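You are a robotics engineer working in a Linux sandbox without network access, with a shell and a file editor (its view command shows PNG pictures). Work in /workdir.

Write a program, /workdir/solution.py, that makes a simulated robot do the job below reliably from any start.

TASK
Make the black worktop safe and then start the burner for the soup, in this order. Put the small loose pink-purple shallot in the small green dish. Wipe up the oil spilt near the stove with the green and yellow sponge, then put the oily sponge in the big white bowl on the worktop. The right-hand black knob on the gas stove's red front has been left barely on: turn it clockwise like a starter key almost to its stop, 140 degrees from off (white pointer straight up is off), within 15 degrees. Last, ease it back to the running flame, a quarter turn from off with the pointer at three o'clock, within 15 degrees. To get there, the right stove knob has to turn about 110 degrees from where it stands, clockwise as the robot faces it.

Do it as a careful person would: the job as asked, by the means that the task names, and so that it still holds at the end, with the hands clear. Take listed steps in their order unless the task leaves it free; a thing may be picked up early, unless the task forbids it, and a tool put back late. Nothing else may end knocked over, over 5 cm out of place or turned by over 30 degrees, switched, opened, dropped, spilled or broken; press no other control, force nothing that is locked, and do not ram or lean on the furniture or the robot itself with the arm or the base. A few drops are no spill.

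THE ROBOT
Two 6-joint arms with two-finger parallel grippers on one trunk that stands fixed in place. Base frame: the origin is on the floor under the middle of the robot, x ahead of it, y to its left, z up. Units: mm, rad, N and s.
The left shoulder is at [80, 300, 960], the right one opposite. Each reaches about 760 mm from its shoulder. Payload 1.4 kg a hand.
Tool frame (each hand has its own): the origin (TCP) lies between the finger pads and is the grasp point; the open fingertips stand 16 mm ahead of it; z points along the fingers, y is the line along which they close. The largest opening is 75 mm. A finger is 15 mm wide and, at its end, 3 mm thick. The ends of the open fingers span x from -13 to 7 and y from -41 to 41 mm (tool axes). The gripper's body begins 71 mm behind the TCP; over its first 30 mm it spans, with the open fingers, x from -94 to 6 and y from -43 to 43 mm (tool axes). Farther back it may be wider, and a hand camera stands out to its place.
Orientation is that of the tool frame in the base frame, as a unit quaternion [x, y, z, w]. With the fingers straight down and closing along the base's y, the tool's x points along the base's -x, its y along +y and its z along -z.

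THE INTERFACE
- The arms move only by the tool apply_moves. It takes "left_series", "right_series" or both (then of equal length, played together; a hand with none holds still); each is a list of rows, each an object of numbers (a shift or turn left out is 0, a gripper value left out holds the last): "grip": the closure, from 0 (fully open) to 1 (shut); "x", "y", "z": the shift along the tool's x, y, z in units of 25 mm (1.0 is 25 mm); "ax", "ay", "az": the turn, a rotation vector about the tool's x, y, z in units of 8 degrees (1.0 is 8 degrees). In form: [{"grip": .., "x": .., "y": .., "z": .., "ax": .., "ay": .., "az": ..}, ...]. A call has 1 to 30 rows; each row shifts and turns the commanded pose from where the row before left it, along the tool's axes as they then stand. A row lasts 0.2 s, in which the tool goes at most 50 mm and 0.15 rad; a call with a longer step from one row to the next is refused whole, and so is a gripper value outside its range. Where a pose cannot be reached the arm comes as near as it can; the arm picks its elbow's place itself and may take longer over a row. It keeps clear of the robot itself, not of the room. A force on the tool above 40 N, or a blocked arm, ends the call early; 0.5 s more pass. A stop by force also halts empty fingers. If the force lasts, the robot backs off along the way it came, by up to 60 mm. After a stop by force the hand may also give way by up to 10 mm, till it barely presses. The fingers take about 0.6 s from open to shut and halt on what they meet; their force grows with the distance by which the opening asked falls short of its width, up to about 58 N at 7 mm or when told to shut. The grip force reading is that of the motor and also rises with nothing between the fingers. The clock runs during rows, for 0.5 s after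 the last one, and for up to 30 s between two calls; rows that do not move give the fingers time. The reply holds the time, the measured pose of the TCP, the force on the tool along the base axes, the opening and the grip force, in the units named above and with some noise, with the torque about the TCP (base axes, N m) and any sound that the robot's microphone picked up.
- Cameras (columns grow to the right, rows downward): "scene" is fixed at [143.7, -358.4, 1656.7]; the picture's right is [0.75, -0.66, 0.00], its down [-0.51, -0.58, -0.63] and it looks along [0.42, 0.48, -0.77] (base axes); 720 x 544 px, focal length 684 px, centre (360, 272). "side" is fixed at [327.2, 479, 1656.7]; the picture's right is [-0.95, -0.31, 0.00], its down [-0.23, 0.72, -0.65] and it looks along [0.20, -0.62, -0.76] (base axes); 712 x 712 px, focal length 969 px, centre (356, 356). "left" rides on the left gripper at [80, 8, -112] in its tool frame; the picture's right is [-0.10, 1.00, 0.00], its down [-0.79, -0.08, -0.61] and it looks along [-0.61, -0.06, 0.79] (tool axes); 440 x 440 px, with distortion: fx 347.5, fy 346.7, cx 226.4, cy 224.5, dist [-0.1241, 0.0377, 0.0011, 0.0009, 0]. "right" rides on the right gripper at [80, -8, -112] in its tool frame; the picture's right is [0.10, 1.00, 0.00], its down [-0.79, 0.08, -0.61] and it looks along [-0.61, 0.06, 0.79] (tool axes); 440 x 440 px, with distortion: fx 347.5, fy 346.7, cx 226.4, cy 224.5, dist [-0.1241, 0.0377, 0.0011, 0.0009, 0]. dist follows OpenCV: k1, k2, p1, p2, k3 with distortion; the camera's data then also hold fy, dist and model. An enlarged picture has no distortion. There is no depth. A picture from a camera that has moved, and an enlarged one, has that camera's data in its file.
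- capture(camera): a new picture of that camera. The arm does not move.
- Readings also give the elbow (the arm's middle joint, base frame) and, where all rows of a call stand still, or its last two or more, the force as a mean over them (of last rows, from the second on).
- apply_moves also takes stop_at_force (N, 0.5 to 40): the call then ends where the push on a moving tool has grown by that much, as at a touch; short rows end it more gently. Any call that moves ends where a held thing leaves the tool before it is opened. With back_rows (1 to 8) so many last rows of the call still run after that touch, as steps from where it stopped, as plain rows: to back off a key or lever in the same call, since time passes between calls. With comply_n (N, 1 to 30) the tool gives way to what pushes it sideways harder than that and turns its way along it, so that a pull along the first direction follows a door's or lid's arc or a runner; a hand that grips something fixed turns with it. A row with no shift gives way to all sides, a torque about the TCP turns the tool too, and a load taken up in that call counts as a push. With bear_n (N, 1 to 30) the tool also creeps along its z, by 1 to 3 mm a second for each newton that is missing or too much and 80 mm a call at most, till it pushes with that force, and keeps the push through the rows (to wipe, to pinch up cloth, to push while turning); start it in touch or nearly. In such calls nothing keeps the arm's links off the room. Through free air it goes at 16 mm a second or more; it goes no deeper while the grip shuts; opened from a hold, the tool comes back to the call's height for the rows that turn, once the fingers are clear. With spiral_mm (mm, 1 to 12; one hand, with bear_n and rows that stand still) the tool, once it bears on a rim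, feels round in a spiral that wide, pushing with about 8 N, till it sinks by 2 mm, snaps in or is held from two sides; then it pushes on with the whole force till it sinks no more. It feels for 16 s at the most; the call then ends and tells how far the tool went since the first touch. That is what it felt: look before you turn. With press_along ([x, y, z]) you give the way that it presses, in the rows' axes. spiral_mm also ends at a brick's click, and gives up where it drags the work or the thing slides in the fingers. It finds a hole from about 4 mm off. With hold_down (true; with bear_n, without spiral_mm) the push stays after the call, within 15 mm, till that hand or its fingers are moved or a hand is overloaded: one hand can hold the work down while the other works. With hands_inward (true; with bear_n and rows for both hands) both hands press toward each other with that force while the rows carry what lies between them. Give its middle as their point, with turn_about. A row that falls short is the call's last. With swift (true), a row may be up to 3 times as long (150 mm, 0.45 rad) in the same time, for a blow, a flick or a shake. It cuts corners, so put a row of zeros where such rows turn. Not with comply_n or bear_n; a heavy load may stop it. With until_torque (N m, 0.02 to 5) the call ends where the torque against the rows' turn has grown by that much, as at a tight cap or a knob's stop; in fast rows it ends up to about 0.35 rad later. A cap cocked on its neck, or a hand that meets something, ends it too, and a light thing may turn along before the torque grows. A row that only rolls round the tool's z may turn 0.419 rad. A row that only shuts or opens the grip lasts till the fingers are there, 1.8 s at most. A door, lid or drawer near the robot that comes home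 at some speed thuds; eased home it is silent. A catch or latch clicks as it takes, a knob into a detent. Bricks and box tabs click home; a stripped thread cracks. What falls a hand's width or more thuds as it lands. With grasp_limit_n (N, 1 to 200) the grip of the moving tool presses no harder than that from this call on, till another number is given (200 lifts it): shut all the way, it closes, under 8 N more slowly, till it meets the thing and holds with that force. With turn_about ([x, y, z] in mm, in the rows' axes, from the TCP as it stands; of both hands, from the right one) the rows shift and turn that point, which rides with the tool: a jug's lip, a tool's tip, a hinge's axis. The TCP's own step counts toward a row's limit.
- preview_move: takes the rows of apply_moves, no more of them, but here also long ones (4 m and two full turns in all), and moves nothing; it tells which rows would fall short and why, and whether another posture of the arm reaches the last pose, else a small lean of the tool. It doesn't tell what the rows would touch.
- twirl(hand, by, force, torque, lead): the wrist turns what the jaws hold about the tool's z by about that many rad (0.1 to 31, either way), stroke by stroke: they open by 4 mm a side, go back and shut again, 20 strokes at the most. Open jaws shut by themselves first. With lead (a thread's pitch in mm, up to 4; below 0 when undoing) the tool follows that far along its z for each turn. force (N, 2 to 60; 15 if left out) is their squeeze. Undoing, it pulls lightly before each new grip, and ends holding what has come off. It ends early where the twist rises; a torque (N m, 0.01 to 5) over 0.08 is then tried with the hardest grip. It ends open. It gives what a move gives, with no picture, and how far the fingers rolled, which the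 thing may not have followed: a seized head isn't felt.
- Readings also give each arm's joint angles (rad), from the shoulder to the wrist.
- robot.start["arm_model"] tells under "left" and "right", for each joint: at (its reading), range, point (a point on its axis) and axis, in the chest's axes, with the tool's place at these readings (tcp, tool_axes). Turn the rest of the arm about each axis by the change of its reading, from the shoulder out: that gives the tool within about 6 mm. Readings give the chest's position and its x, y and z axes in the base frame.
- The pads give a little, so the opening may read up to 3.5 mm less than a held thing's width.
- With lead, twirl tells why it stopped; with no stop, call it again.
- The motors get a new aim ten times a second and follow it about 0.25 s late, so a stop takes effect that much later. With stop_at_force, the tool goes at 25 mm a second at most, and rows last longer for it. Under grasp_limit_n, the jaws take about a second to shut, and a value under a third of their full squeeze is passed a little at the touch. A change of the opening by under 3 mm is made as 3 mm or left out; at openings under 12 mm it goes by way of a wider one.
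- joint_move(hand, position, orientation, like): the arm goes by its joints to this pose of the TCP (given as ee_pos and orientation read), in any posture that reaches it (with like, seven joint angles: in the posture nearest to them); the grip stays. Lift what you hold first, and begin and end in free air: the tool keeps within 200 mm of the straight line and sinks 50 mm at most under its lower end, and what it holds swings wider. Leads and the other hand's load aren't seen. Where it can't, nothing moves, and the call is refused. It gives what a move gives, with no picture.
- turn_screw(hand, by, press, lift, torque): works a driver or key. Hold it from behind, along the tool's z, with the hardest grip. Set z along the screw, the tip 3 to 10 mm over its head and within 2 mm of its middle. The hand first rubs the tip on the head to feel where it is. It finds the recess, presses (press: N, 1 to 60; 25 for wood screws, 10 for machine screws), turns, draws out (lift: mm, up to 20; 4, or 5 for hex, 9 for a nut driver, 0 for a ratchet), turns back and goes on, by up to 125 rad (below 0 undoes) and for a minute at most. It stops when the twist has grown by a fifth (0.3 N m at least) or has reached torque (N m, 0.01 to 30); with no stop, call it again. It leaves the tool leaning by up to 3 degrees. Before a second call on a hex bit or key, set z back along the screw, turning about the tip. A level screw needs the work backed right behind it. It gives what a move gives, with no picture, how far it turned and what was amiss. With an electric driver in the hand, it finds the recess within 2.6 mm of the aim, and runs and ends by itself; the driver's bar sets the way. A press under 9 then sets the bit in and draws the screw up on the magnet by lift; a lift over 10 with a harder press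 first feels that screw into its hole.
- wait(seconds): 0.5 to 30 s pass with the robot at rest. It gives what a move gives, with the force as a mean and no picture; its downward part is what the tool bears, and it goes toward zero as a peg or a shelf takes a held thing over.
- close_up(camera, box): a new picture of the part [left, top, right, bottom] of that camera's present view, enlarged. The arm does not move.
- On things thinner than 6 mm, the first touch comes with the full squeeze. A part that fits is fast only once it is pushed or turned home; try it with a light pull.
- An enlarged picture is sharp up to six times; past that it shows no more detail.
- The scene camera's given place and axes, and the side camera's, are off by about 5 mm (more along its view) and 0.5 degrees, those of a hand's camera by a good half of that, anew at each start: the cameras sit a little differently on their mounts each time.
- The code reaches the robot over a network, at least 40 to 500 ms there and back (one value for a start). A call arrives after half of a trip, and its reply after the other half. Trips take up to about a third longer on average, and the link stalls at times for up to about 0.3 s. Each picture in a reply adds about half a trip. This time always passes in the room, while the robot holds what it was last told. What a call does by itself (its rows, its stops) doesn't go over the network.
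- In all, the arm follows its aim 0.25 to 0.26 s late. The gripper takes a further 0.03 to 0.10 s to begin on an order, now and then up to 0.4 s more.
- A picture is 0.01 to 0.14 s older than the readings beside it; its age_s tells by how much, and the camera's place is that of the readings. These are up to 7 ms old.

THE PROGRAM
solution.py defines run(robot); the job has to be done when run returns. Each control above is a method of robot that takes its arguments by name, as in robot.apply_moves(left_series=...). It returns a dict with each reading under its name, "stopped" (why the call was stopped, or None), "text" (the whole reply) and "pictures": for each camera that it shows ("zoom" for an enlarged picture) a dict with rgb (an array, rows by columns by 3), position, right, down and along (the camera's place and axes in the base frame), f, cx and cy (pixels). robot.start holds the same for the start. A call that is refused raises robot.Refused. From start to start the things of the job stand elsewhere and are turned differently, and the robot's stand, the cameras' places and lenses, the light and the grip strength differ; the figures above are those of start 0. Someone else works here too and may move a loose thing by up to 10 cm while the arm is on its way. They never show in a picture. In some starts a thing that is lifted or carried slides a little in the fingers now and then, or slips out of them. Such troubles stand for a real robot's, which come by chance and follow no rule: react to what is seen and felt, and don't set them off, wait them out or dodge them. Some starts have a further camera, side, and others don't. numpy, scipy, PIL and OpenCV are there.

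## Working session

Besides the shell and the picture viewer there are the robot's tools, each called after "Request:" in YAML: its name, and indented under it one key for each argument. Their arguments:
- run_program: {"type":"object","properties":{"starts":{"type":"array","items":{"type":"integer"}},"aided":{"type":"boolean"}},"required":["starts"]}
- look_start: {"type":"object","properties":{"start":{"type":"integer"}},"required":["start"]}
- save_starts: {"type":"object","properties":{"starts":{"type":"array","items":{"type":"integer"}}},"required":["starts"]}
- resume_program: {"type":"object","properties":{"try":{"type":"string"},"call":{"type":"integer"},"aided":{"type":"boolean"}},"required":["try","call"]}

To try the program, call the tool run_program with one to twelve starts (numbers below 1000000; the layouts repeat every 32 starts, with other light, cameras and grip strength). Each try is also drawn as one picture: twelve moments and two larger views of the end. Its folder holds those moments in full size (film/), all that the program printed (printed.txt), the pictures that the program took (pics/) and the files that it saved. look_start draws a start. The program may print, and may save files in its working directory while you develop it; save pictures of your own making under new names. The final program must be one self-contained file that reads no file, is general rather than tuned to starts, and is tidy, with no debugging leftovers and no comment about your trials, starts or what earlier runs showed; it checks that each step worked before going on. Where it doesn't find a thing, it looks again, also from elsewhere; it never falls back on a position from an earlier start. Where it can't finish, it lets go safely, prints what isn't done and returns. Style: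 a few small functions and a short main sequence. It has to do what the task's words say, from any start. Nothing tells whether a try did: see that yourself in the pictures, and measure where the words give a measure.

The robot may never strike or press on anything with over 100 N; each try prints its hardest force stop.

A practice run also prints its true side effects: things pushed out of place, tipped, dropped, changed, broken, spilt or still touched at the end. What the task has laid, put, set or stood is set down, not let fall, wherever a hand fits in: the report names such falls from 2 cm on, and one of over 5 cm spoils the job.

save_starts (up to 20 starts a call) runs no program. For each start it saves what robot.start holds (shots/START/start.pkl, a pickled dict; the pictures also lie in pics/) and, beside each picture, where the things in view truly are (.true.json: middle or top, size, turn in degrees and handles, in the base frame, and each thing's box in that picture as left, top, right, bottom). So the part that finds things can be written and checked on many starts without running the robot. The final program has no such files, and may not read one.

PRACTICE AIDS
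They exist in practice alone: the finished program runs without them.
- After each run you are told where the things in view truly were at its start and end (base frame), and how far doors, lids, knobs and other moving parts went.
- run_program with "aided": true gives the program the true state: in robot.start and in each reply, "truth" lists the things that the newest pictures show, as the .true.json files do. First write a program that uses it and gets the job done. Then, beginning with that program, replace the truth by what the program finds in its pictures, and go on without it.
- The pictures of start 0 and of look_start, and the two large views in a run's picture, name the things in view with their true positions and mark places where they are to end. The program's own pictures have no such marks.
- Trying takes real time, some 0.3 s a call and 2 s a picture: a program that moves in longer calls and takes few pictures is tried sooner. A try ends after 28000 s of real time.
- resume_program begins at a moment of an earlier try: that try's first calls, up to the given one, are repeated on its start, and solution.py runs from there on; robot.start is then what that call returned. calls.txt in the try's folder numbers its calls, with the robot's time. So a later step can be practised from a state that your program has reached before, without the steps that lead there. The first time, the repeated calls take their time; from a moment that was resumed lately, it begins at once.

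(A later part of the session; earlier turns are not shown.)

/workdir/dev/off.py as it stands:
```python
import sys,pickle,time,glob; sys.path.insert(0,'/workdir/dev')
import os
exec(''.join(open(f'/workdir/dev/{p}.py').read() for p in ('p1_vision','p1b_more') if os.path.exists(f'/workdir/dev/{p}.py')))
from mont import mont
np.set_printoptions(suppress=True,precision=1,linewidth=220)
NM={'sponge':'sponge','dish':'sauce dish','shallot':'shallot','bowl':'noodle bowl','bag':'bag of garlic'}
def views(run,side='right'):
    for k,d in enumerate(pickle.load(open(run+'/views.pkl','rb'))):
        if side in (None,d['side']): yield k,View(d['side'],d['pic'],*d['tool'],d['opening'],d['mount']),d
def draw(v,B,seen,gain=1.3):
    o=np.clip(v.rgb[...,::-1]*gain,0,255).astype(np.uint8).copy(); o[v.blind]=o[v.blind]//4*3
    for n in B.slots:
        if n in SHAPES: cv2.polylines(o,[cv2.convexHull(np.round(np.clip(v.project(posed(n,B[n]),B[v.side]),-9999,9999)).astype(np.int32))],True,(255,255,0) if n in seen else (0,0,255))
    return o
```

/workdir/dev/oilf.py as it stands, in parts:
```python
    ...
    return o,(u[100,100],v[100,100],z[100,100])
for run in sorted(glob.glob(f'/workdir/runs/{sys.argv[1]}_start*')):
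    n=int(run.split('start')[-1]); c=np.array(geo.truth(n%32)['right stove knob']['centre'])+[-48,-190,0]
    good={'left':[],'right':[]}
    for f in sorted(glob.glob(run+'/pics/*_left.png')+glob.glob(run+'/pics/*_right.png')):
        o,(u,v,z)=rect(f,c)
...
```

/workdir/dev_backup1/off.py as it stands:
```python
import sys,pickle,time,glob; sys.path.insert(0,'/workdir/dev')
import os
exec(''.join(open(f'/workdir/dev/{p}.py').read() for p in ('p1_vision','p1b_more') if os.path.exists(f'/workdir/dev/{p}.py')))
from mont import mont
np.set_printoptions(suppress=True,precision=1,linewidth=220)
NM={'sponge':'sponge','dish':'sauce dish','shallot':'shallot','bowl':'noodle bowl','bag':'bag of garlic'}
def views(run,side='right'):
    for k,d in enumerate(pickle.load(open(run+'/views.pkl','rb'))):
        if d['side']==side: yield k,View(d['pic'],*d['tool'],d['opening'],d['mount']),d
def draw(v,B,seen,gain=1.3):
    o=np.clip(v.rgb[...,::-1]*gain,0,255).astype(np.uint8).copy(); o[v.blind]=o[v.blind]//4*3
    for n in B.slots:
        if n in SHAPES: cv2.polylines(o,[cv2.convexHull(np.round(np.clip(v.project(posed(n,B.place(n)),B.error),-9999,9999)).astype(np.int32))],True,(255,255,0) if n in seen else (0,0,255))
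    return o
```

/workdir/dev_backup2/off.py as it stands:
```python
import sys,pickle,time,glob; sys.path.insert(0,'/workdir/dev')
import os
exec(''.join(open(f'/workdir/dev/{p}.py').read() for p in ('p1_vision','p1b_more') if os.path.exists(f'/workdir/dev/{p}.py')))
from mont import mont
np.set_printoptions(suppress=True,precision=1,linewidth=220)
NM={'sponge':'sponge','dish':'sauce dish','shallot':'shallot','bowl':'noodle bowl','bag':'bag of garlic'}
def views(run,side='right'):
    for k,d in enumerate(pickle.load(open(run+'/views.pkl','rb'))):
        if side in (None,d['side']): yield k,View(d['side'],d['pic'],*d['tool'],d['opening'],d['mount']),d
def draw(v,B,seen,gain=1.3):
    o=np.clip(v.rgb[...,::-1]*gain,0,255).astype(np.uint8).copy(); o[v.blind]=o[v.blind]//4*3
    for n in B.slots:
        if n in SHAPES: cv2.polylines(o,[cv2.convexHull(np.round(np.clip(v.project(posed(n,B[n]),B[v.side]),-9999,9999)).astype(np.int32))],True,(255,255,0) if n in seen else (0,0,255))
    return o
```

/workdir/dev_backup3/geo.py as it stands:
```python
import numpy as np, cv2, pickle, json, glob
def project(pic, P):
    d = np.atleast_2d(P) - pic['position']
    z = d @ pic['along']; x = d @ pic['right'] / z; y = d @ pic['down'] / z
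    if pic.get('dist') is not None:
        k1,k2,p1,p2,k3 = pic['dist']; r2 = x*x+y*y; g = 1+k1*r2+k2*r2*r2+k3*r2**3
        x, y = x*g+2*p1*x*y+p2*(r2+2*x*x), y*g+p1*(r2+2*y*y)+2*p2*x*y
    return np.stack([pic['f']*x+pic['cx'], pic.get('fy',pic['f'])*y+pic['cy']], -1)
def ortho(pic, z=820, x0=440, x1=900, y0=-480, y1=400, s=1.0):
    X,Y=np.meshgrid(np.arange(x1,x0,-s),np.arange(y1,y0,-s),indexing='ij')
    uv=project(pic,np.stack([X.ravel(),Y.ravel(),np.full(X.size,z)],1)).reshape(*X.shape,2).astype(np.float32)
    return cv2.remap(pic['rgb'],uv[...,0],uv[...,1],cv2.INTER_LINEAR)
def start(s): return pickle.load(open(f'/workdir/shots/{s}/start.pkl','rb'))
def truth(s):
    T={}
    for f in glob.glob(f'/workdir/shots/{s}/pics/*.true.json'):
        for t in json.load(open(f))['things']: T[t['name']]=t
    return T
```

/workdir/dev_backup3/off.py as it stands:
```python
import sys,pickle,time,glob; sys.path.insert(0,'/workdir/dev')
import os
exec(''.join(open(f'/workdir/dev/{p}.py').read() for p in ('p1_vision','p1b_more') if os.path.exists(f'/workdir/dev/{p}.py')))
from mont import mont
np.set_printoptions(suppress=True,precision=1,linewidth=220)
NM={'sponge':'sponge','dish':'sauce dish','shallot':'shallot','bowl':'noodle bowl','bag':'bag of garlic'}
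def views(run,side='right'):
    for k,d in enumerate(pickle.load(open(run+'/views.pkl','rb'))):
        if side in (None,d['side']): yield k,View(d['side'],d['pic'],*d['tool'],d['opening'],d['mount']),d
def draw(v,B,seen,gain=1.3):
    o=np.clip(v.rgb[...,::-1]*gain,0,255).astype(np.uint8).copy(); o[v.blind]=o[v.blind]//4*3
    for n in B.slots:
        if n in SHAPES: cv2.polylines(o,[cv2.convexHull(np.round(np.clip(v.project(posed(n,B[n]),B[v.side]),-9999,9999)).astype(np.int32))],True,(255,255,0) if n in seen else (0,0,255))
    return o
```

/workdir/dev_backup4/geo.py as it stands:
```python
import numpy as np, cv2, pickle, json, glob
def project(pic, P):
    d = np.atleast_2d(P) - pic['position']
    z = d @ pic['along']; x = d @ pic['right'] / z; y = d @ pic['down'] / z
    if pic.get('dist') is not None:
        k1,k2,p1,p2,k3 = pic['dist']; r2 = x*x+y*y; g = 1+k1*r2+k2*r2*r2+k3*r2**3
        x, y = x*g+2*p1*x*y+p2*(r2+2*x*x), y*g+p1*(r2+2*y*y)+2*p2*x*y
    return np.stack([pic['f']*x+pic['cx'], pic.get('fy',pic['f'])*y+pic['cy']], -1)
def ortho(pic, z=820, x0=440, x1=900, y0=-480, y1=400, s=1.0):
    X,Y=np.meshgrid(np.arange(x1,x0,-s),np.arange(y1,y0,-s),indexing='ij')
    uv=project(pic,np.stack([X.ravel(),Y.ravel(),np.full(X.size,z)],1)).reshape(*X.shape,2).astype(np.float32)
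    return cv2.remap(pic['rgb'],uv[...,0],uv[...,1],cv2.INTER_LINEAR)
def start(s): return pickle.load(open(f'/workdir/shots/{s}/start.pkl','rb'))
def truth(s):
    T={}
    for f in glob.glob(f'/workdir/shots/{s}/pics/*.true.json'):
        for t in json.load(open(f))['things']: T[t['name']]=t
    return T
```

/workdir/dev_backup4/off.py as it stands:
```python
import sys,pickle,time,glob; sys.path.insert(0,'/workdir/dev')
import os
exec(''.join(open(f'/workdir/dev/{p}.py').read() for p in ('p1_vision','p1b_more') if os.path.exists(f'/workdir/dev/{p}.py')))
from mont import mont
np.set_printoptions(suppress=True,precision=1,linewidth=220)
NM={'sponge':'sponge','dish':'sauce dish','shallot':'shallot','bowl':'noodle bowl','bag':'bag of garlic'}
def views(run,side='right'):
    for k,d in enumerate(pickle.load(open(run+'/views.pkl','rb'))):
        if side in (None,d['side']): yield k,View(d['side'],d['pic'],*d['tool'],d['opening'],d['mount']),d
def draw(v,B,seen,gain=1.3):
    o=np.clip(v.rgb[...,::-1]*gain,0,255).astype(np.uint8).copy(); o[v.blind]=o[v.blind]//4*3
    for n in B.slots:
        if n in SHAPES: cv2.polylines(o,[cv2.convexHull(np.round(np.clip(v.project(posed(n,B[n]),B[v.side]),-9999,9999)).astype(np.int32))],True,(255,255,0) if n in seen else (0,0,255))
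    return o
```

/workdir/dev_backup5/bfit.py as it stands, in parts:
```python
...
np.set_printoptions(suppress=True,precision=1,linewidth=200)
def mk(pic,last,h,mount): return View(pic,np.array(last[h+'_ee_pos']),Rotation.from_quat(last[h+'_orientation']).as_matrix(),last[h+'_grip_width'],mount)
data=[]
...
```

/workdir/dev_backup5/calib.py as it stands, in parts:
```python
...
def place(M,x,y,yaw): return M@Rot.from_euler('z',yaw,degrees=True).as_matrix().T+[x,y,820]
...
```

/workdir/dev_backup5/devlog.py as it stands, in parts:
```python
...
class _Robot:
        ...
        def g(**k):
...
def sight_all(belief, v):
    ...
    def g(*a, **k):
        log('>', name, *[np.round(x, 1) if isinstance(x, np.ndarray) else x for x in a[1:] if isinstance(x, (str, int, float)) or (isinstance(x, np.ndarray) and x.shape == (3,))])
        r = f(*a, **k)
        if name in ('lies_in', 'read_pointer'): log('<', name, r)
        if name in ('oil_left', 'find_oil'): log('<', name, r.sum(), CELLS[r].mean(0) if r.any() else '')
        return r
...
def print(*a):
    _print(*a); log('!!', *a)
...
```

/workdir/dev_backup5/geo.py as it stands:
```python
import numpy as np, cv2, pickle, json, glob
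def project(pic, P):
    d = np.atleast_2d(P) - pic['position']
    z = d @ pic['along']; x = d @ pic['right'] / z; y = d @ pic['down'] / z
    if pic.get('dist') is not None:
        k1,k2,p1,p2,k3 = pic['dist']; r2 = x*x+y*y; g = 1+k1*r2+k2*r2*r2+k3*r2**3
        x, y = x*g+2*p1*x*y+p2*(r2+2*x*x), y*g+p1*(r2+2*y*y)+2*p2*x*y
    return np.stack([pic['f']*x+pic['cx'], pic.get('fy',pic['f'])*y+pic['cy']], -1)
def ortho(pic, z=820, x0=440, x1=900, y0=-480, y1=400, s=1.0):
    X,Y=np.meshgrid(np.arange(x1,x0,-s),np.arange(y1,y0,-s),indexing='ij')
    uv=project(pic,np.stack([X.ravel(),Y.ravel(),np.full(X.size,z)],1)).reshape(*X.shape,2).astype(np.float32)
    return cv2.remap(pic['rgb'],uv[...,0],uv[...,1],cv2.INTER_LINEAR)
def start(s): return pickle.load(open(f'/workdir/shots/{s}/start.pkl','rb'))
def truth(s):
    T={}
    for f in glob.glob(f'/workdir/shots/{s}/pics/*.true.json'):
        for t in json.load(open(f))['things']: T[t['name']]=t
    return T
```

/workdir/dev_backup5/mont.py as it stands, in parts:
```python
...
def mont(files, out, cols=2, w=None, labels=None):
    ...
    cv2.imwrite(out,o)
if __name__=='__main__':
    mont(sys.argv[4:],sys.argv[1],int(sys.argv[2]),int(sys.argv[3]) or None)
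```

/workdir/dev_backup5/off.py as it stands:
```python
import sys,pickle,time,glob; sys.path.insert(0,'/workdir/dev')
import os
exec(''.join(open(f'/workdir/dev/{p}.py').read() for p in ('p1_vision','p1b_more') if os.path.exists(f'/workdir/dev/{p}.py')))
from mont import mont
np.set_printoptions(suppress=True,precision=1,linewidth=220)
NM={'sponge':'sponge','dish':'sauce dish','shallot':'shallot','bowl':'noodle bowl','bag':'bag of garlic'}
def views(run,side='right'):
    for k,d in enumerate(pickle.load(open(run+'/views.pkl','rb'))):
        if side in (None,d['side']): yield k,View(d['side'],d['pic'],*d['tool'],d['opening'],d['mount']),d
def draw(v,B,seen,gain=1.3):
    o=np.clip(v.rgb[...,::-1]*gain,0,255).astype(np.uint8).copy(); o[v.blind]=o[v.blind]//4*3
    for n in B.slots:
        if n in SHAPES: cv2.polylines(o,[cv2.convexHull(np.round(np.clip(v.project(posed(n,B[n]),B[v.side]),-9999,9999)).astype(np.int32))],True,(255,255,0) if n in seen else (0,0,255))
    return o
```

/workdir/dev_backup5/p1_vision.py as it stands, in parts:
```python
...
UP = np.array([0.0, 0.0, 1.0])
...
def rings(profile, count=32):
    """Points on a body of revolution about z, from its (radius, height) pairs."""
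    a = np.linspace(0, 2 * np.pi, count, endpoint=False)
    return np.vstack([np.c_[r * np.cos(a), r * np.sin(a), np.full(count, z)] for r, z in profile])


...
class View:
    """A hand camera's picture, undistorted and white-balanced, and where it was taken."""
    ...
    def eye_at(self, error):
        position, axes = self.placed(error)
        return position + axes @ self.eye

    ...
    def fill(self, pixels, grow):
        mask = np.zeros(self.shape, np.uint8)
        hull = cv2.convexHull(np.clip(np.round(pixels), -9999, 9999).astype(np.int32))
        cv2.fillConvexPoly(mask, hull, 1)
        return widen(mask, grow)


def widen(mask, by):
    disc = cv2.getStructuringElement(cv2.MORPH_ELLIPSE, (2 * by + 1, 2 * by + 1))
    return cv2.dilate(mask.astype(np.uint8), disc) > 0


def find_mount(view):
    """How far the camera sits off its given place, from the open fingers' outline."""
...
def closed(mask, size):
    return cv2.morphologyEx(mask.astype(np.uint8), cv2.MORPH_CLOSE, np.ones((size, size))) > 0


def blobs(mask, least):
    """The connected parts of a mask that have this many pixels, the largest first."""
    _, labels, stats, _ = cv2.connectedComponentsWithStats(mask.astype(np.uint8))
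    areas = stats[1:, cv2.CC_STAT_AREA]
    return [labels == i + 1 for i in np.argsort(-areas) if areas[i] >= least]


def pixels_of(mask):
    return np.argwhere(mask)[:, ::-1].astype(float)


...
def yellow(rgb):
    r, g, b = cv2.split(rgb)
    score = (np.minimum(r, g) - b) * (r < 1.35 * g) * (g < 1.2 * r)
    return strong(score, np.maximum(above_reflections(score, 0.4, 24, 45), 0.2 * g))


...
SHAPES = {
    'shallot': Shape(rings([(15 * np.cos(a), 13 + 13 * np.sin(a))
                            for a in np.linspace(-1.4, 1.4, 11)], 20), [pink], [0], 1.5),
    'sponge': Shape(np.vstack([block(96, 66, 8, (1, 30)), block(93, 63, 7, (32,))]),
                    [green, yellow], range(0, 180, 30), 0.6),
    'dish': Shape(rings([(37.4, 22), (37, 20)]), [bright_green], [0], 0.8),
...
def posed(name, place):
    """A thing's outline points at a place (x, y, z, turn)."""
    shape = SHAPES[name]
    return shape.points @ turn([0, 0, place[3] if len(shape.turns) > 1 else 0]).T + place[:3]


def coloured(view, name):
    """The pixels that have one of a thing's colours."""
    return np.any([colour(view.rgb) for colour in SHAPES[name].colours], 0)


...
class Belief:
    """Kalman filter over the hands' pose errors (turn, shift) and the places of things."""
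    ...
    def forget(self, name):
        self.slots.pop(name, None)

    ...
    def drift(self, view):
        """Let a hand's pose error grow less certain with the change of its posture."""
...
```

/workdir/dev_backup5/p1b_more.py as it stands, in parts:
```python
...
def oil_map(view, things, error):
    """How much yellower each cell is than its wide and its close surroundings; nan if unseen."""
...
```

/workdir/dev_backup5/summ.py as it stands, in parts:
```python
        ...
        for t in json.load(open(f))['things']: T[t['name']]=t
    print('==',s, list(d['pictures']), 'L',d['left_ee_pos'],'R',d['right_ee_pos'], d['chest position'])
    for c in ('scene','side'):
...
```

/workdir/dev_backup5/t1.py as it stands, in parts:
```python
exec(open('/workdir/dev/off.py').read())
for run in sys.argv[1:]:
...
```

View /workdir/dev/m1.png

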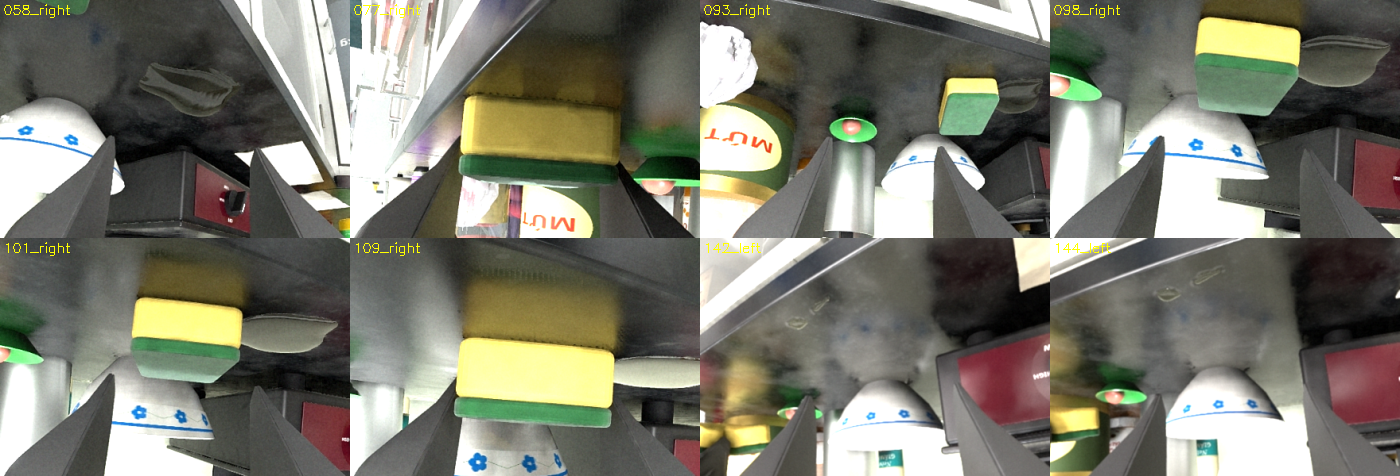

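```bash
cd /workdir && cat > dev/fin.py <<'E'
"""Views from the pics of a final-build run, with the belief replayed"""
exec(open('/workdir/dev/off.py').read())
import geo,json
_st=geo.start(0); _NOM={}
for h in ('left','right'):
    P=np.array(_st[h+'_ee_pos']); R=Rotation.from_quat(_st[h+'_orientation']).as_matrix(); p=_st['pictures'][h]
    _NOM[h]=((p['position']-P)@R, R.T@np.c_[p['right'],p['down'],p['along']])
def fview(f,mount=np.zeros(3),opening=75.):
    h=f[:-4].split('_')[-1]; d=json.load(open(f[:-4]+'.json'))
    for k in ('position','right','down','along'): d[k]=np.array(d[k])
    d['rgb']=cv2.imread(f)[...,::-1].copy(); e,A=_NOM[h]
    R=Rotation.from_matrix(np.c_[d['right'],d['down'],d['along']]@A.T).as_matrix()
    return View(h,d,d['position']-R@e,R,opening,mount)
def oil_sets(run):
    """puddle as found by the right hand, and the left hand's check views (view, things, error)"""
    n=int(run.split('start')[-1]); c=np.array(geo.truth(n%32)['right stove knob']['centre'])+[-48,-190,-72]
    M={h:find_mount(fview(f'{run}/pics/000_{h}.png')) for h in ('left','right')}
    B=Belief(); R=[]; L=[]
    for f in sorted(glob.glob(run+'/pics/*_left.png')+glob.glob(run+'/pics/*_right.png'))[2:]:
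        h=f[:-4].split('_')[-1]; v=fview(f,M[h]); u=v.project(c,np.zeros(6)); z=np.linalg.norm(v.eye_at(np.zeros(6))-c)
        at=160<u[0]<290 and 30<u[1]<160 and 250<z<370
        if h=='right' and len(R)>=3: continue
        if at: B.taken.add('shallot'); B.forget('shallot')
        if h=='left': B.taken.add('sponge'); B.forget('sponge')
        if h=='left' and not at: continue
        B.drift(v); sight_all(B,v)
        if at: (R if h=='right' else L).append((v,{k:posed(k,B[k]) for k in SHAPES if k in B},B[h].copy()))
    m=np.ma.masked_invalid([oil_map(*r) for r in R[1:]]).mean(0)
    return blobs(closed(m[0].filled(0)>2.3,3),350)[0],L,R
if __name__=='__main__':
    D={}
    for run in sorted(glob.glob(f'/workdir/runs/{sys.argv[1]}_start*')):
        try: D[run[-12:]]=oil_sets(run); print(run[-12:],D[run[-12:]][0].sum(),len(D[run[-12:]][1]),end='; ')
        except Exception as e: print(run,repr(e))
    pickle.dump(D,open(f'/workdir/dev/oil{sys.argv[1]}.pkl','wb'))
E
python3 dev/fin.py 015; cat > dev/t30.py <<'E'
exec(open('/workdir/dev/off.py').read())
D=pickle.load(open('dev/oil015.pkl','rb')); cols=[]
for k,(p,L,R) in D.items():
    if not L: continue
    i,j=np.argwhere(p).mean(0).astype(int); ims=[]
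    for s in L[-2:]:
        m=oil_map(*s)[1]; o=cv2.applyColorMap(np.clip(np.nan_to_num(m)*25+60,0,255).astype(np.uint8),cv2.COLORMAP_JET); o[np.isnan(m)]=0
        o[widen(p,1)&~p]=255; o=np.pad(o,((60,60),(60,60),(0,0)))[i+10:i+110,j+10:j+110][::-1,::-1]; ims.append(cv2.resize(o,(200,200),interpolation=cv2.INTER_NEAREST))
    c=np.vstack(ims); cv2.putText(c,k[-3:],(3,14),0,.5,(255,255,255)); cols.append(c)
while len(cols)%6: cols.append(cols[0]*0)
cv2.imwrite('dev/m1.png',np.vstack([np.hstack(cols[i:i+6]) for i in range(0,len(cols),6)]))
E
rm -f dev/m1.png; python3 dev/t30.py
```

```text
015_start128 666 2; 015_start130 494 2; 015_start131 1115 2; 015_start138 616 2; 015_start143 703 2; 015_start147 784 4; 015_start148 1438 2; 015_start150 993 2; 015_start154 1174 2; 015_start155 1277 2; 015_start157 1310 2; 015_start158 1126 2; 
```

View /workdir/dev/m1.png

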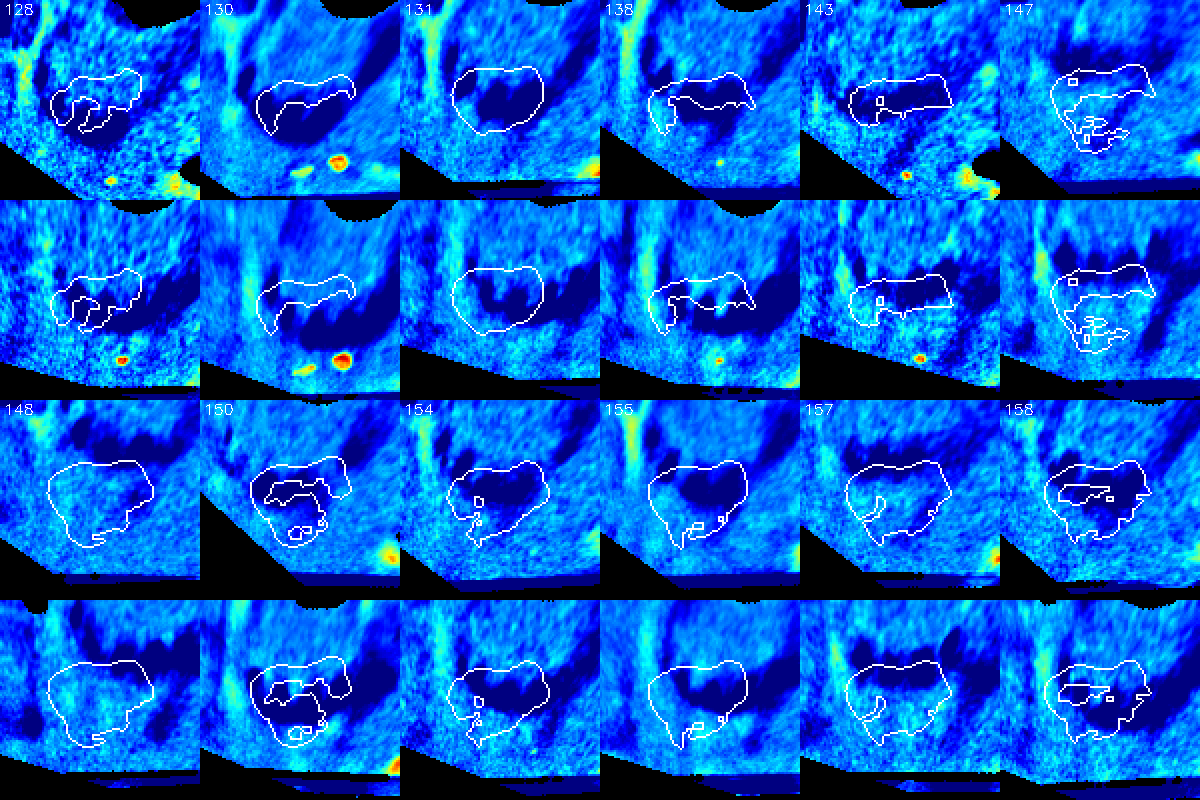

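```bash
cd /workdir && cat > dev/t31.py <<'E'
exec(open('/workdir/dev/off.py').read())
D=pickle.load(open('dev/oil015.pkl','rb')); cols=[]
for k,(p,L,R) in D.items():
    if k[-3:] not in '128 130 138 143 147 150': continue
    i,j=np.argwhere(p).mean(0).astype(int); ims=[]
    for s in R:
        m=oil_map(*s)[0]; o=cv2.applyColorMap(np.clip(np.nan_to_num(m)*20+60,0,255).astype(np.uint8),cv2.COLORMAP_JET); o[np.isnan(m)]=0
        o[widen(p,1)&~p]=255; o=np.pad(o,((60,60),(60,60),(0,0)))[i+10:i+110,j+10:j+110][::-1,::-1]; ims.append(cv2.resize(o,(200,200),interpolation=cv2.INTER_NEAREST))
    c=np.vstack(ims); cv2.putText(c,k[-3:],(3,14),0,.5,(255,255,255)); cols.append(c)
cv2.imwrite('dev/m1.png',np.vstack([np.hstack(cols[i:i+6]) for i in range(0,len(cols),6)]))
E
rm -f dev/m1.png; python3 dev/t31.py
```

```text
Traceback (most recent call last):
  File "/workdir/dev/t31.py", line 10, in <module>
    cv2.imwrite('dev/m1.png',np.vstack([np.hstack(cols[i:i+6]) for i in range(0,len(cols),6)]))
                                        ~~~~~~~~~^^^^^^^^^^^^^
ValueError: all the input array dimensions except for the concatenation axis must match exactly, but along dimension 0, the array at index 0 has size 600 and the array at index 4 has size 400
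```

View /workdir/dev/m1.png

```text
The path /workdir/dev/m1.png does not exist. Please provide a valid path.
```

```bash
cd /workdir && sed -i 's/    c=np.vstack(ims); cv2.putText/    c=np.vstack((ims+[ims[0]*0])[:3]); cv2.putText/' dev/t31.py && python3 dev/t31.py
```

```text
(no output)
```

View /workdir/dev/m1.png

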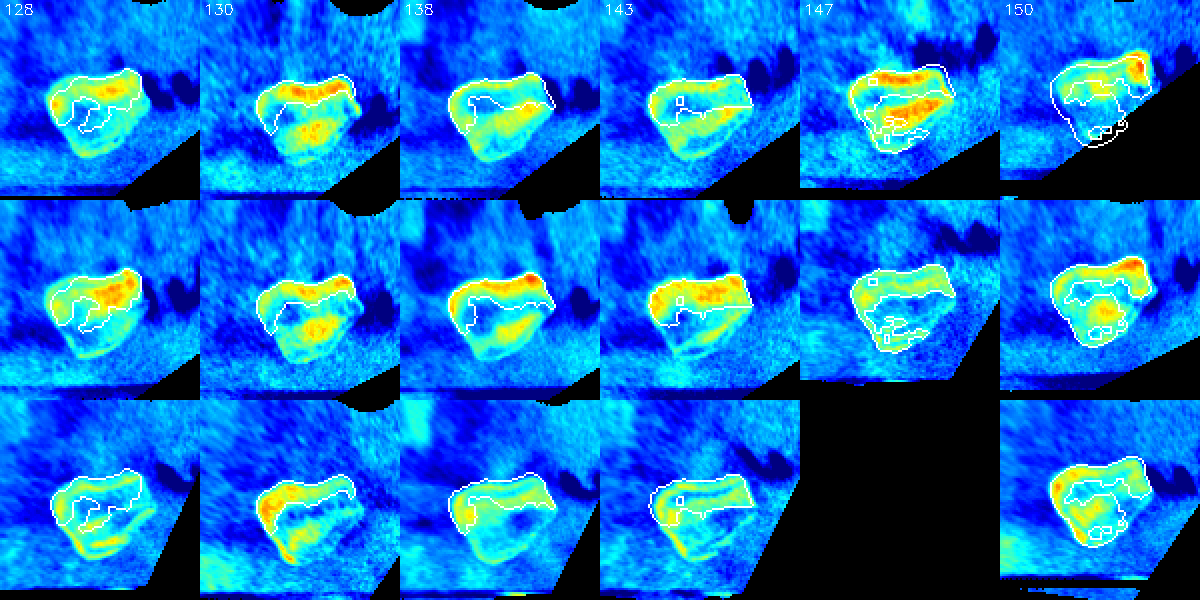

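```bash
cd /workdir && cat > dev/t32.py <<'E'
exec(open('/workdir/dev/off.py').read())
D={k:(L,R) for k,(p,L,R) in pickle.load(open('dev/oil015.pkl','rb')).items()}
for run in sorted(glob.glob('runs/01[1-46]_start*')):
    L=[];R=[]
    for k,v,d in views(run,None):
        if 'things' in d:
            v.blind=np.unpackbits(d['blind']).reshape(440,440)>0
            (L if v.side=='left' else R).append((v,d['things'],d['after']))
    if len(R)>=3: D[run[5:]]=(L,R)
M={k:([np.array(oil_map(*s),np.float32) for s in L],[np.array(oil_map(*s),np.float32) for s in R]) for k,(L,R) in D.items()}
pickle.dump(M,open('dev/oilmaps.pkl','wb')); print(len(M))
E
python3 dev/t32.py; cat > dev/t33.py <<'E'
exec(open('/workdir/dev/off.py').read())
M=pickle.load(open('dev/oilmaps.pkl','rb'))
def hull(m):
    o=np.zeros(m.shape,np.uint8); cv2.fillConvexPoly(o,cv2.convexHull(pixels_of(m).astype(np.int32)),1); return o>0
def pud(s,thr=2.3,least=20,size=13):
    parts=blobs(s>thr,least)
    j=blobs(closed(np.any(parts,0),size),350) if parts else []
    return hull(j[0]) if j else None
if __name__=='__main__':
  ims=[]
  for k,(L,R) in M.items():
    m=np.ma.masked_invalid(R[-2:]).mean(0)[0].filled(0); m3=np.ma.masked_invalid(R[-3:]).mean(0)[0].filled(0)
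    old=blobs(closed(m>2.3,3),350); a=[pud(np.nan_to_num(R[0][0])),pud(m),pud(m3)]
    print(k[:3]+'/'+k[9:],old[0].sum() if old else 0,[0 if x is None else int(x.sum()) for x in a],end=' | ')
    p=a[1]; i,j=np.argwhere(p).mean(0).astype(int)
    o=cv2.applyColorMap(np.clip(m*20+60,0,255).astype(np.uint8),cv2.COLORMAP_JET); o[widen(p,1)&~p]=255; ims.append(np.pad(o,((60,60),(60,60),(0,0)))[i+15:i+105,j+15:j+105][::-1,::-1])
  while len(ims)%12: ims.append(ims[0]*0)
  cv2.imwrite('dev/m1.png',np.vstack([np.hstack(ims[i:i+12]) for i in range(0,len(ims),12)]))
E
rm -f dev/m1.png; python3 dev/t33.py
```

```text
47
015/128 666 [1572, 1424, 1428] | 015/130 494 [1575, 1411, 1422] | 015/131 1115 [1145, 1162, 1152] | 015/138 616 [1485, 1457, 1380] | 015/143 703 [1563, 1359, 1369] | 015/147 1163 [1690, 1586, 1586] | 015/148 1438 [1692, 1552, 1598] | 015/150 993 [925, 1531, 1507] | 015/154 1174 [1570, 1386, 1295] | 015/155 1277 [1622, 1441, 1481] | 015/157 1310 [1539, 1521, 1503] | 015/158 1126 [1300, 1506, 1352] | 011/0 1107 [1639, 1391, 1524] | 011/2 986 [1264, 1473, 1223] | 011/3 1055 [1070, 1104, 1096] | 011/30 1222 [1478, 1540, 1467] | 012/33 1208 [1467, 1336, 1422] | 012/40 1457 [1566, 1540, 1529] | 012/41 1354 [1445, 1455, 1448] | 012/44 943 [1574, 1397, 1422] | 012/45 1329 [1618, 1633, 1636] | 012/46 1078 [1530, 1528, 1424] | 012/51 1154 [1419, 1550, 1534] | 012/55 692 [1333, 1342, 1145] | 013/36 1444 [1633, 1584, 1600] | 013/40 1462 [1575, 1540, 1553] | 013/49 1385 [1617, 1582, 1533] | 013/51 1107 [1618, 1537, 1543] | 013/57 1150 [1563, 1357, 1452] | 013/58 1525 [1557, 1603, 1581] | 013/59 1558 [1658, 1656, 1636] | 013/61 1191 [1521, 1434, 1408] | 014/101 1049 [1136, 1155, 1096] | 014/102 1274 [1440, 1433, 1419] | 014/103 1402 [1620, 1578, 1539] | 014/107 1361 [1564, 1487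, 1475] | 014/111 1048 [1561, 1372, 1469] | 014/112 1380 [1560, 1508, 1507] | 014/114 1427 [1623, 1565, 1596] | 014/117 1253 [1634, 1502, 1540] | 014/120 1360 [1587, 1456, 1489] | 014/124 1305 [1607, 1456, 1483] | 014/127 476 [1324, 1372, 1471] | 016/130 556 [1434, 1412, 1408] | 016/147 1170 [1641, 1576, 1584] | 016/148 1394 [1658, 1510, 1540] | 016/157 1352 [1548, 1528, 1549] | 
```

View /workdir/dev/m1.png

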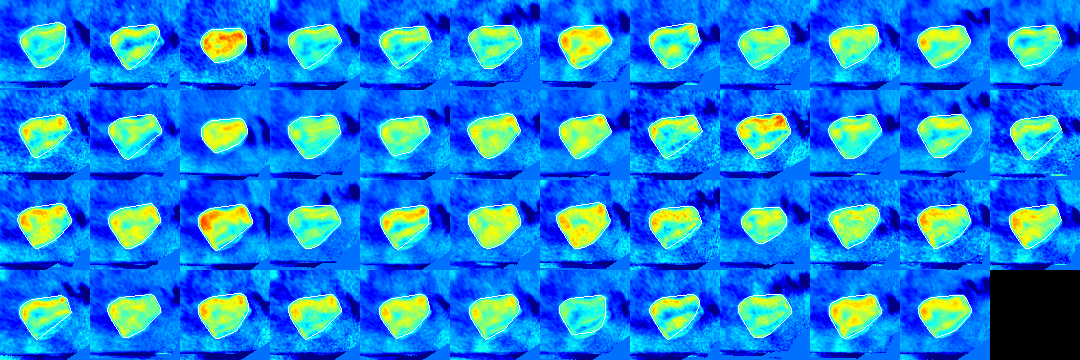

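```bash
cd /workdir && cat > dev/t34.py <<'E'
__name__='x'; exec(open('/workdir/dev/t33.py').read()); ims=[]
for k,(L,R) in M.items():
    if k[:3]=='011': continue
    p=pud(np.ma.masked_invalid(R[-2:]).mean(0)[0].filled(0))
    for a in range(0,len(L)-1,2):
        wide,close=np.ma.masked_invalid(L[a:a+2]).mean(0)
        A=[sum(int(b.sum()) for b in blobs((close.filled(0)>2)&widen(p,w),8)) for w in (10,15)]
        both=np.min([cv2.dilate(np.nan_to_num(m[1]),np.ones((5,5))) for m in L[a:a+2]],0)
        C=[sum(int(b.sum()) for b in blobs((both>t)&widen(p,15),12)) for t in (2.5,3)]
        W=(wide.filled(np.inf)[p]>2.3).mean()
        if any(A+C) or W>.15:
            print(k[:3]+'/'+k[9:],a,A,C,'%.2f'%W,end=' | '); i,j=np.argwhere(p).mean(0).astype(int); col=[]
            for m in L[a:a+2]:
                o=cv2.applyColorMap(np.clip(np.nan_to_num(m[1])*25+60,0,255).astype(np.uint8),cv2.COLORMAP_JET); o[np.isnan(m[1])]=0; o[widen(p,1)&~p]=255; o[widen(p,16)&~widen(p,15)]=128
                col.append(np.pad(o,((60,60),(60,60),(0,0)))[i+10:i+110,j+10:j+110][::-1,::-1])
            c=np.vstack(col); cv2.putText(c,k[1:3]+'/'+k[9:],(3,12),0,.4,(255,255,255)); ims.append(c)
while len(ims)%12: ims.append(ims[0]*0)
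cv2.imwrite('dev/m1.png',np.vstack([np.hstack(ims[i:i+12]) for i in range(0,len(ims),12)]))
E
rm -f dev/m1.png; python3 dev/t34.py
```

```text
015/128 0 [19, 30] [0, 0] 0.00 | 015/130 0 [35, 88] [186, 161] 0.00 | 015/138 0 [0, 13] [45, 35] 0.05 | 015/143 0 [0, 30] [0, 0] 0.00 | 015/147 0 [14, 24] [25, 0] 0.08 | 015/147 2 [8, 8] [0, 0] 0.09 | 012/40 0 [258, 258] [444, 420] 0.12 | 012/40 2 [166, 166] [329, 292] 0.06 | 012/40 4 [165, 165] [308, 288] 0.05 | 012/40 6 [141, 141] [308, 257] 0.04 | 012/40 8 [125, 125] [260, 216] 0.04 | 012/40 10 [138, 138] [282, 240] 0.04 | 012/55 0 [0, 0] [15, 15] 0.08 | 013/51 0 [9, 9] [0, 0] 0.06 | 014/107 0 [0, 0] [0, 0] 0.35 | 014/127 0 [37, 53] [121, 103] 0.06 | 016/130 0 [0, 39] [55, 52] 0.00 | 016/147 0 [9, 25] [20, 0] 0.10 | 016/147 2 [10, 18] [0, 0] 0.09 | 016/148 0 [0, 0] [18, 14] 0.01 | 
```

View /workdir/dev/m1.png

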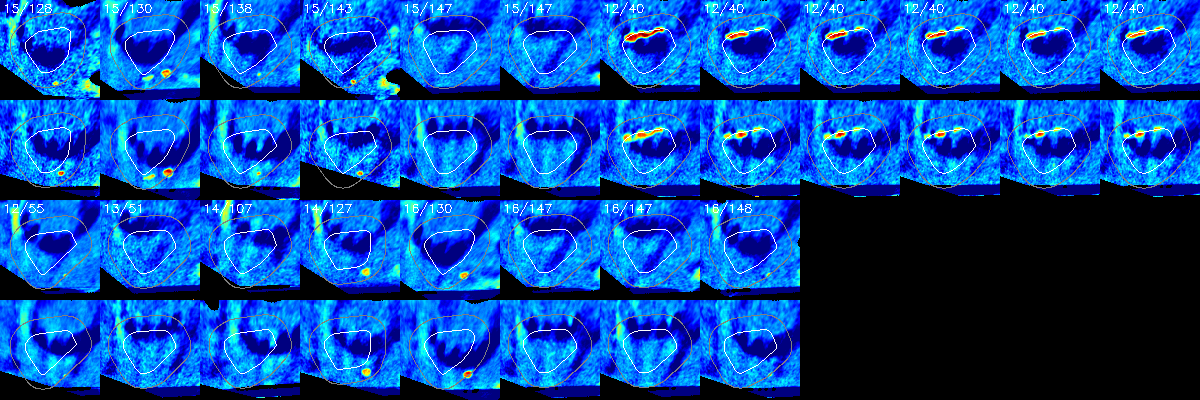

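```bash
cd /workdir && cat > dev/t35.py <<'E'
__name__='x'; exec(open('/workdir/dev/t33.py').read())
for k,(L,R) in M.items():
    if k[:3]=='011' or k=='012_start40': continue
    p=pud(np.ma.masked_invalid(R[-2:]).mean(0)[0].filled(0))
    for a in range(0,len(L)-1,2):
        close=[np.nan_to_num(m[1]) for m in L[a:a+2]]; out=[]
        for t,w in ((2.5,6),(3,6),(3.5,6),(3,8)):
            s=[c>t for c in close]
            r=((s[0]&widen(s[1],w))|(s[1]&widen(s[0],w)))&widen(p,16)
            out.append(sum(int(b.sum()) for b in blobs(r,5)))
        if any(out): print(k[:3]+'/'+k[9:],a,out,end=' | ')
E
python3 dev/t35.py; echo; cat > dev/t36.py <<'E'
exec(open('/workdir/dev/off.py').read())
def stats(v,place,e):
    mouth=rings([(0.8*90.5,0.8*86.5)])+place[:3]; inside=v.fill(v.project(mouth,e),0)&~v.blind
    whole=v.fill(v.project(posed('sponge',place),e),0).sum(); r,g,b=cv2.split(v.rgb)
    top=np.percentile(g[inside],90)
    return [(coloured(v,'sponge')&inside).sum()/whole, (((g-r>0.05*g)&(g>b)|yellow(v.rgb))&inside).sum()/whole,(((g-r>0.035*g)&(g>b)|yellow(v.rgb))&inside).sum()/whole,((r<0.7*top)&(g>r)&(g>b)&inside).sum()/whole]
pos=[];neg=[]
for run in sorted(glob.glob('runs/01[1-46]_start*')):
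    got=False
    for k,v,d in views(run,'right'):
        if 'bowl' not in d.get('seen',[]): continue
        pl,e=d['places_after']['bowl'],d['after']; dist=np.linalg.norm(v.eye_at(e)-pl[:3]); u=v.project(pl[:3]+45*UP,e)
        if not(150<u[0]<300 and u[1]<170 and 430<dist<560): continue
        full='sponge' in d['taken'] and d['opening']>70
        if full and got: continue
        if full: pos.append(stats(v,pl,e)); got=True
        elif 'sponge' not in d['taken']: neg.append(stats(v,pl,e))
np.set_printoptions(precision=2)
pos,neg=np.array(pos),np.array(neg); print(len(pos),len(neg)); print(np.sort(pos,0)[:6].T); print(np.sort(neg,0)[-4:].T)
E
python3 dev/t36.py
```

```text
015/130 0 [112, 99, 73, 99] | 015/138 0 [15, 10, 8, 10] | 015/147 0 [11, 0, 0, 0] | 012/45 0 [6, 0, 0, 0] | 012/55 0 [7, 0, 0, 0] | 013/51 0 [16, 0, 0, 0] | 014/127 0 [52, 47, 39, 47] | 016/130 0 [60, 54, 52, 54] | 016/147 0 [12, 0, 0, 0] | 016/148 0 [10, 9, 0, 9] | 
33 22
[[0.   0.25 0.26 0.27 0.33 0.35]
 [0.   0.3  0.32 0.32 0.39 0.4 ]
 [0.   0.31 0.34 0.34 0.41 0.42]
 [0.   0.33 0.34 0.36 0.36 0.43]]
[[0.   0.   0.   0.  ]
 [0.   0.   0.   0.16]
 [0.   0.   0.24 0.38]
 [0.02 0.02 0.02 0.04]]
```

```bash
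cd /workdir && for s in 157 131; do ls runs/015_start$s/pics | grep png | tail -17 | tr '\n' ' '; echo; done; sed -n '100,122p' runs/015_start157/calls.txt | awk '{printf "%s:%s%s ", $1,$2,substr($4,1,1)}'; echo; sed -n '/^> close_in bowl/,/^> lies_in/p' runs/016_start157/log.txt | grep -E '^  #|TRUTH' | cut -c1-130 | head -24
```

```text
089_right.png 120_left.png 122_left.png 124_left.png 127_left.png 130_left.png 132_left.png 144_right.png 148_left.png 152_left.png 156_left.png 159_left.png 162_left.png 165_left.png 166_left.png 168_left.png 172_left.png 
106_left.png 108_left.png 111_left.png 115_left.png 119_left.png 121_left.png 132_right.png 136_left.png 140_left.png 144_left.png 146_left.png 149_left.png 152_left.png 153_left.png 155_left.png 157_left.png 162_left.png 
100:183.7a 101:183.9c 102:187.0a 103:188.4a 104:188.6c 105:191.7a 106:191.9c 107:194.2a 108:196.4a 109:198.1a 110:199.6a 111:201.1a 112:207.2a 113:209.6a 114:212.7a 115:216.4a 116:216.6c 117:219.9a 118:222.3a 119:222.5c 120:224.4a 121:227.5a 122:228.8a 
  #93 t=176.6 r n=10  p=[574.9, -92.2, 959.5] F=[-0.5, -1.0, 1.3] T=[-0.05, 0.11, 0.02] w=25.1 g=14.1 
      TRUTH sponge [589 -85 957]
  #95 t=180.0 r n=10  p=[717.8, -36.6, 964.1] F=[2.2, 0.8, 2.0] T=[-0.03, 0.03, 0.01] w=25.1 g=13.5 
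      TRUTH sponge [732 -27 961]
  #96 t=181.3 r n=3  p=[714.7, -37.7, 943.8] F=[-2.9, -0.4, 0.1] T=[-0.08, -0.01, 0.04] w=25.1 g=14.3 
      TRUTH sponge [729 -28 939]
  #97 t=182.6 r n=3  p=[716.2, -37.1, 946.5] F=[-2.1, -0.9, -2.6] T=[0.0, -0.02, 0.0] w=25.1 g=14.2 
      TRUTH sponge [730 -27 942]
  #98 t=184.0 r n=3  p=[716.5, -37.4, 950.5] F=[7.3, 2.7, 0.0] T=[-0.01, 0.05, -0.01] w=25.1 g=14.0 
      TRUTH sponge [730 -27 946]
  #100 t=187.3 r n=10  p=[718.2, -36.4, 910.4] F=[1.4, 1.7, 1.5] T=[0.0, 0.06, 0.02] w=25.1 g=14.3 
      TRUTH sponge [732 -27 906]
  #101 t=189.0 r n=5  p=[717.7, -37.2, 902.1] F=[0.9, 0.5, 2.0] T=[0.01, 0.05, -0.02] w=25.1 g=14.2 
      TRUTH sponge [732 -27 899]
  #102 t=190.6 r n=4  p=[717.0, -37.5, 893.0] F=[-8.7, -2.5, -0.5] T=[0.04, -0.03, -0.01] w=25.1 g=14.8 
      TRUTH sponge [731 -28 890]
  #104 t=193.4 r n=4 {'grasp_limit_n': 200} p=[719.0, -36.8, 896.4] F=[-1.3, -0.2, -0.7] T=[0.03, -0.11, -0.02] w=74.7 g=0.1 
      TRUTH sponge [746 -26 859]
      TRUTH noodle bowl [750 -27 862]
  #105 t=195.6 r n=7  p=[703.1, -44.8, 902.0] F=[1.8, 0.6, -1.3] T=[0.04, -0.06, -0.04] w=74.7 g=0.0 
  #106 t=197.3 r n=5  p=[703.5, -43.7, 922.9] F=[2.6, 0.3, -1.3] T=[0.01, -0.02, 0.02] w=74.7 g=0.1 
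  #107 t=198.8 r n=4  p=[703.4, -43.5, 939.2] F=[-0.6, 1.1, -2.5] T=[0.05, -0.05, -0.01] w=74.7 g=0.0 
  #108 t=205.0 r n=4 {'grasp_limit_n': 10} p=[704.0, -43.5, 944.3] F=[6.9, 2.8, 0.7] T=[0.03, 0.05, -0.04] w=0.0 g=0.1 
  #109 t=207.3 r n=4 {'grasp_limit_n': 200} p=[704.0, -43.3, 943.7] F=[-3.8, -1.0, -0.6] T=[0.01, -0.04, 0.01] w=75.0 g=0.1 
```

```bash
cd /workdir && rm -f dev/m1.png; python3 - <<'E'
import sys,cv2,numpy as np,pickle
sys.path.insert(0,'dev'); from mont import mont
V=pickle.load(open('runs/016_start157/views.pkl','rb'))
ims=[cv2.imread('runs/015_start157/pics/130_left.png'),cv2.imread('runs/015_start157/pics/132_left.png'),V[25]['pic']['rgb'][...,::-1],cv2.imread('runs/015_start131/pics/121_left.png')]
mont([i[30:230,120:340].copy() for i in ims],'dev/m1.png',4,330,['157 above','157 release','157 replay release','131 release'])
E
```

```text
(no output)
```

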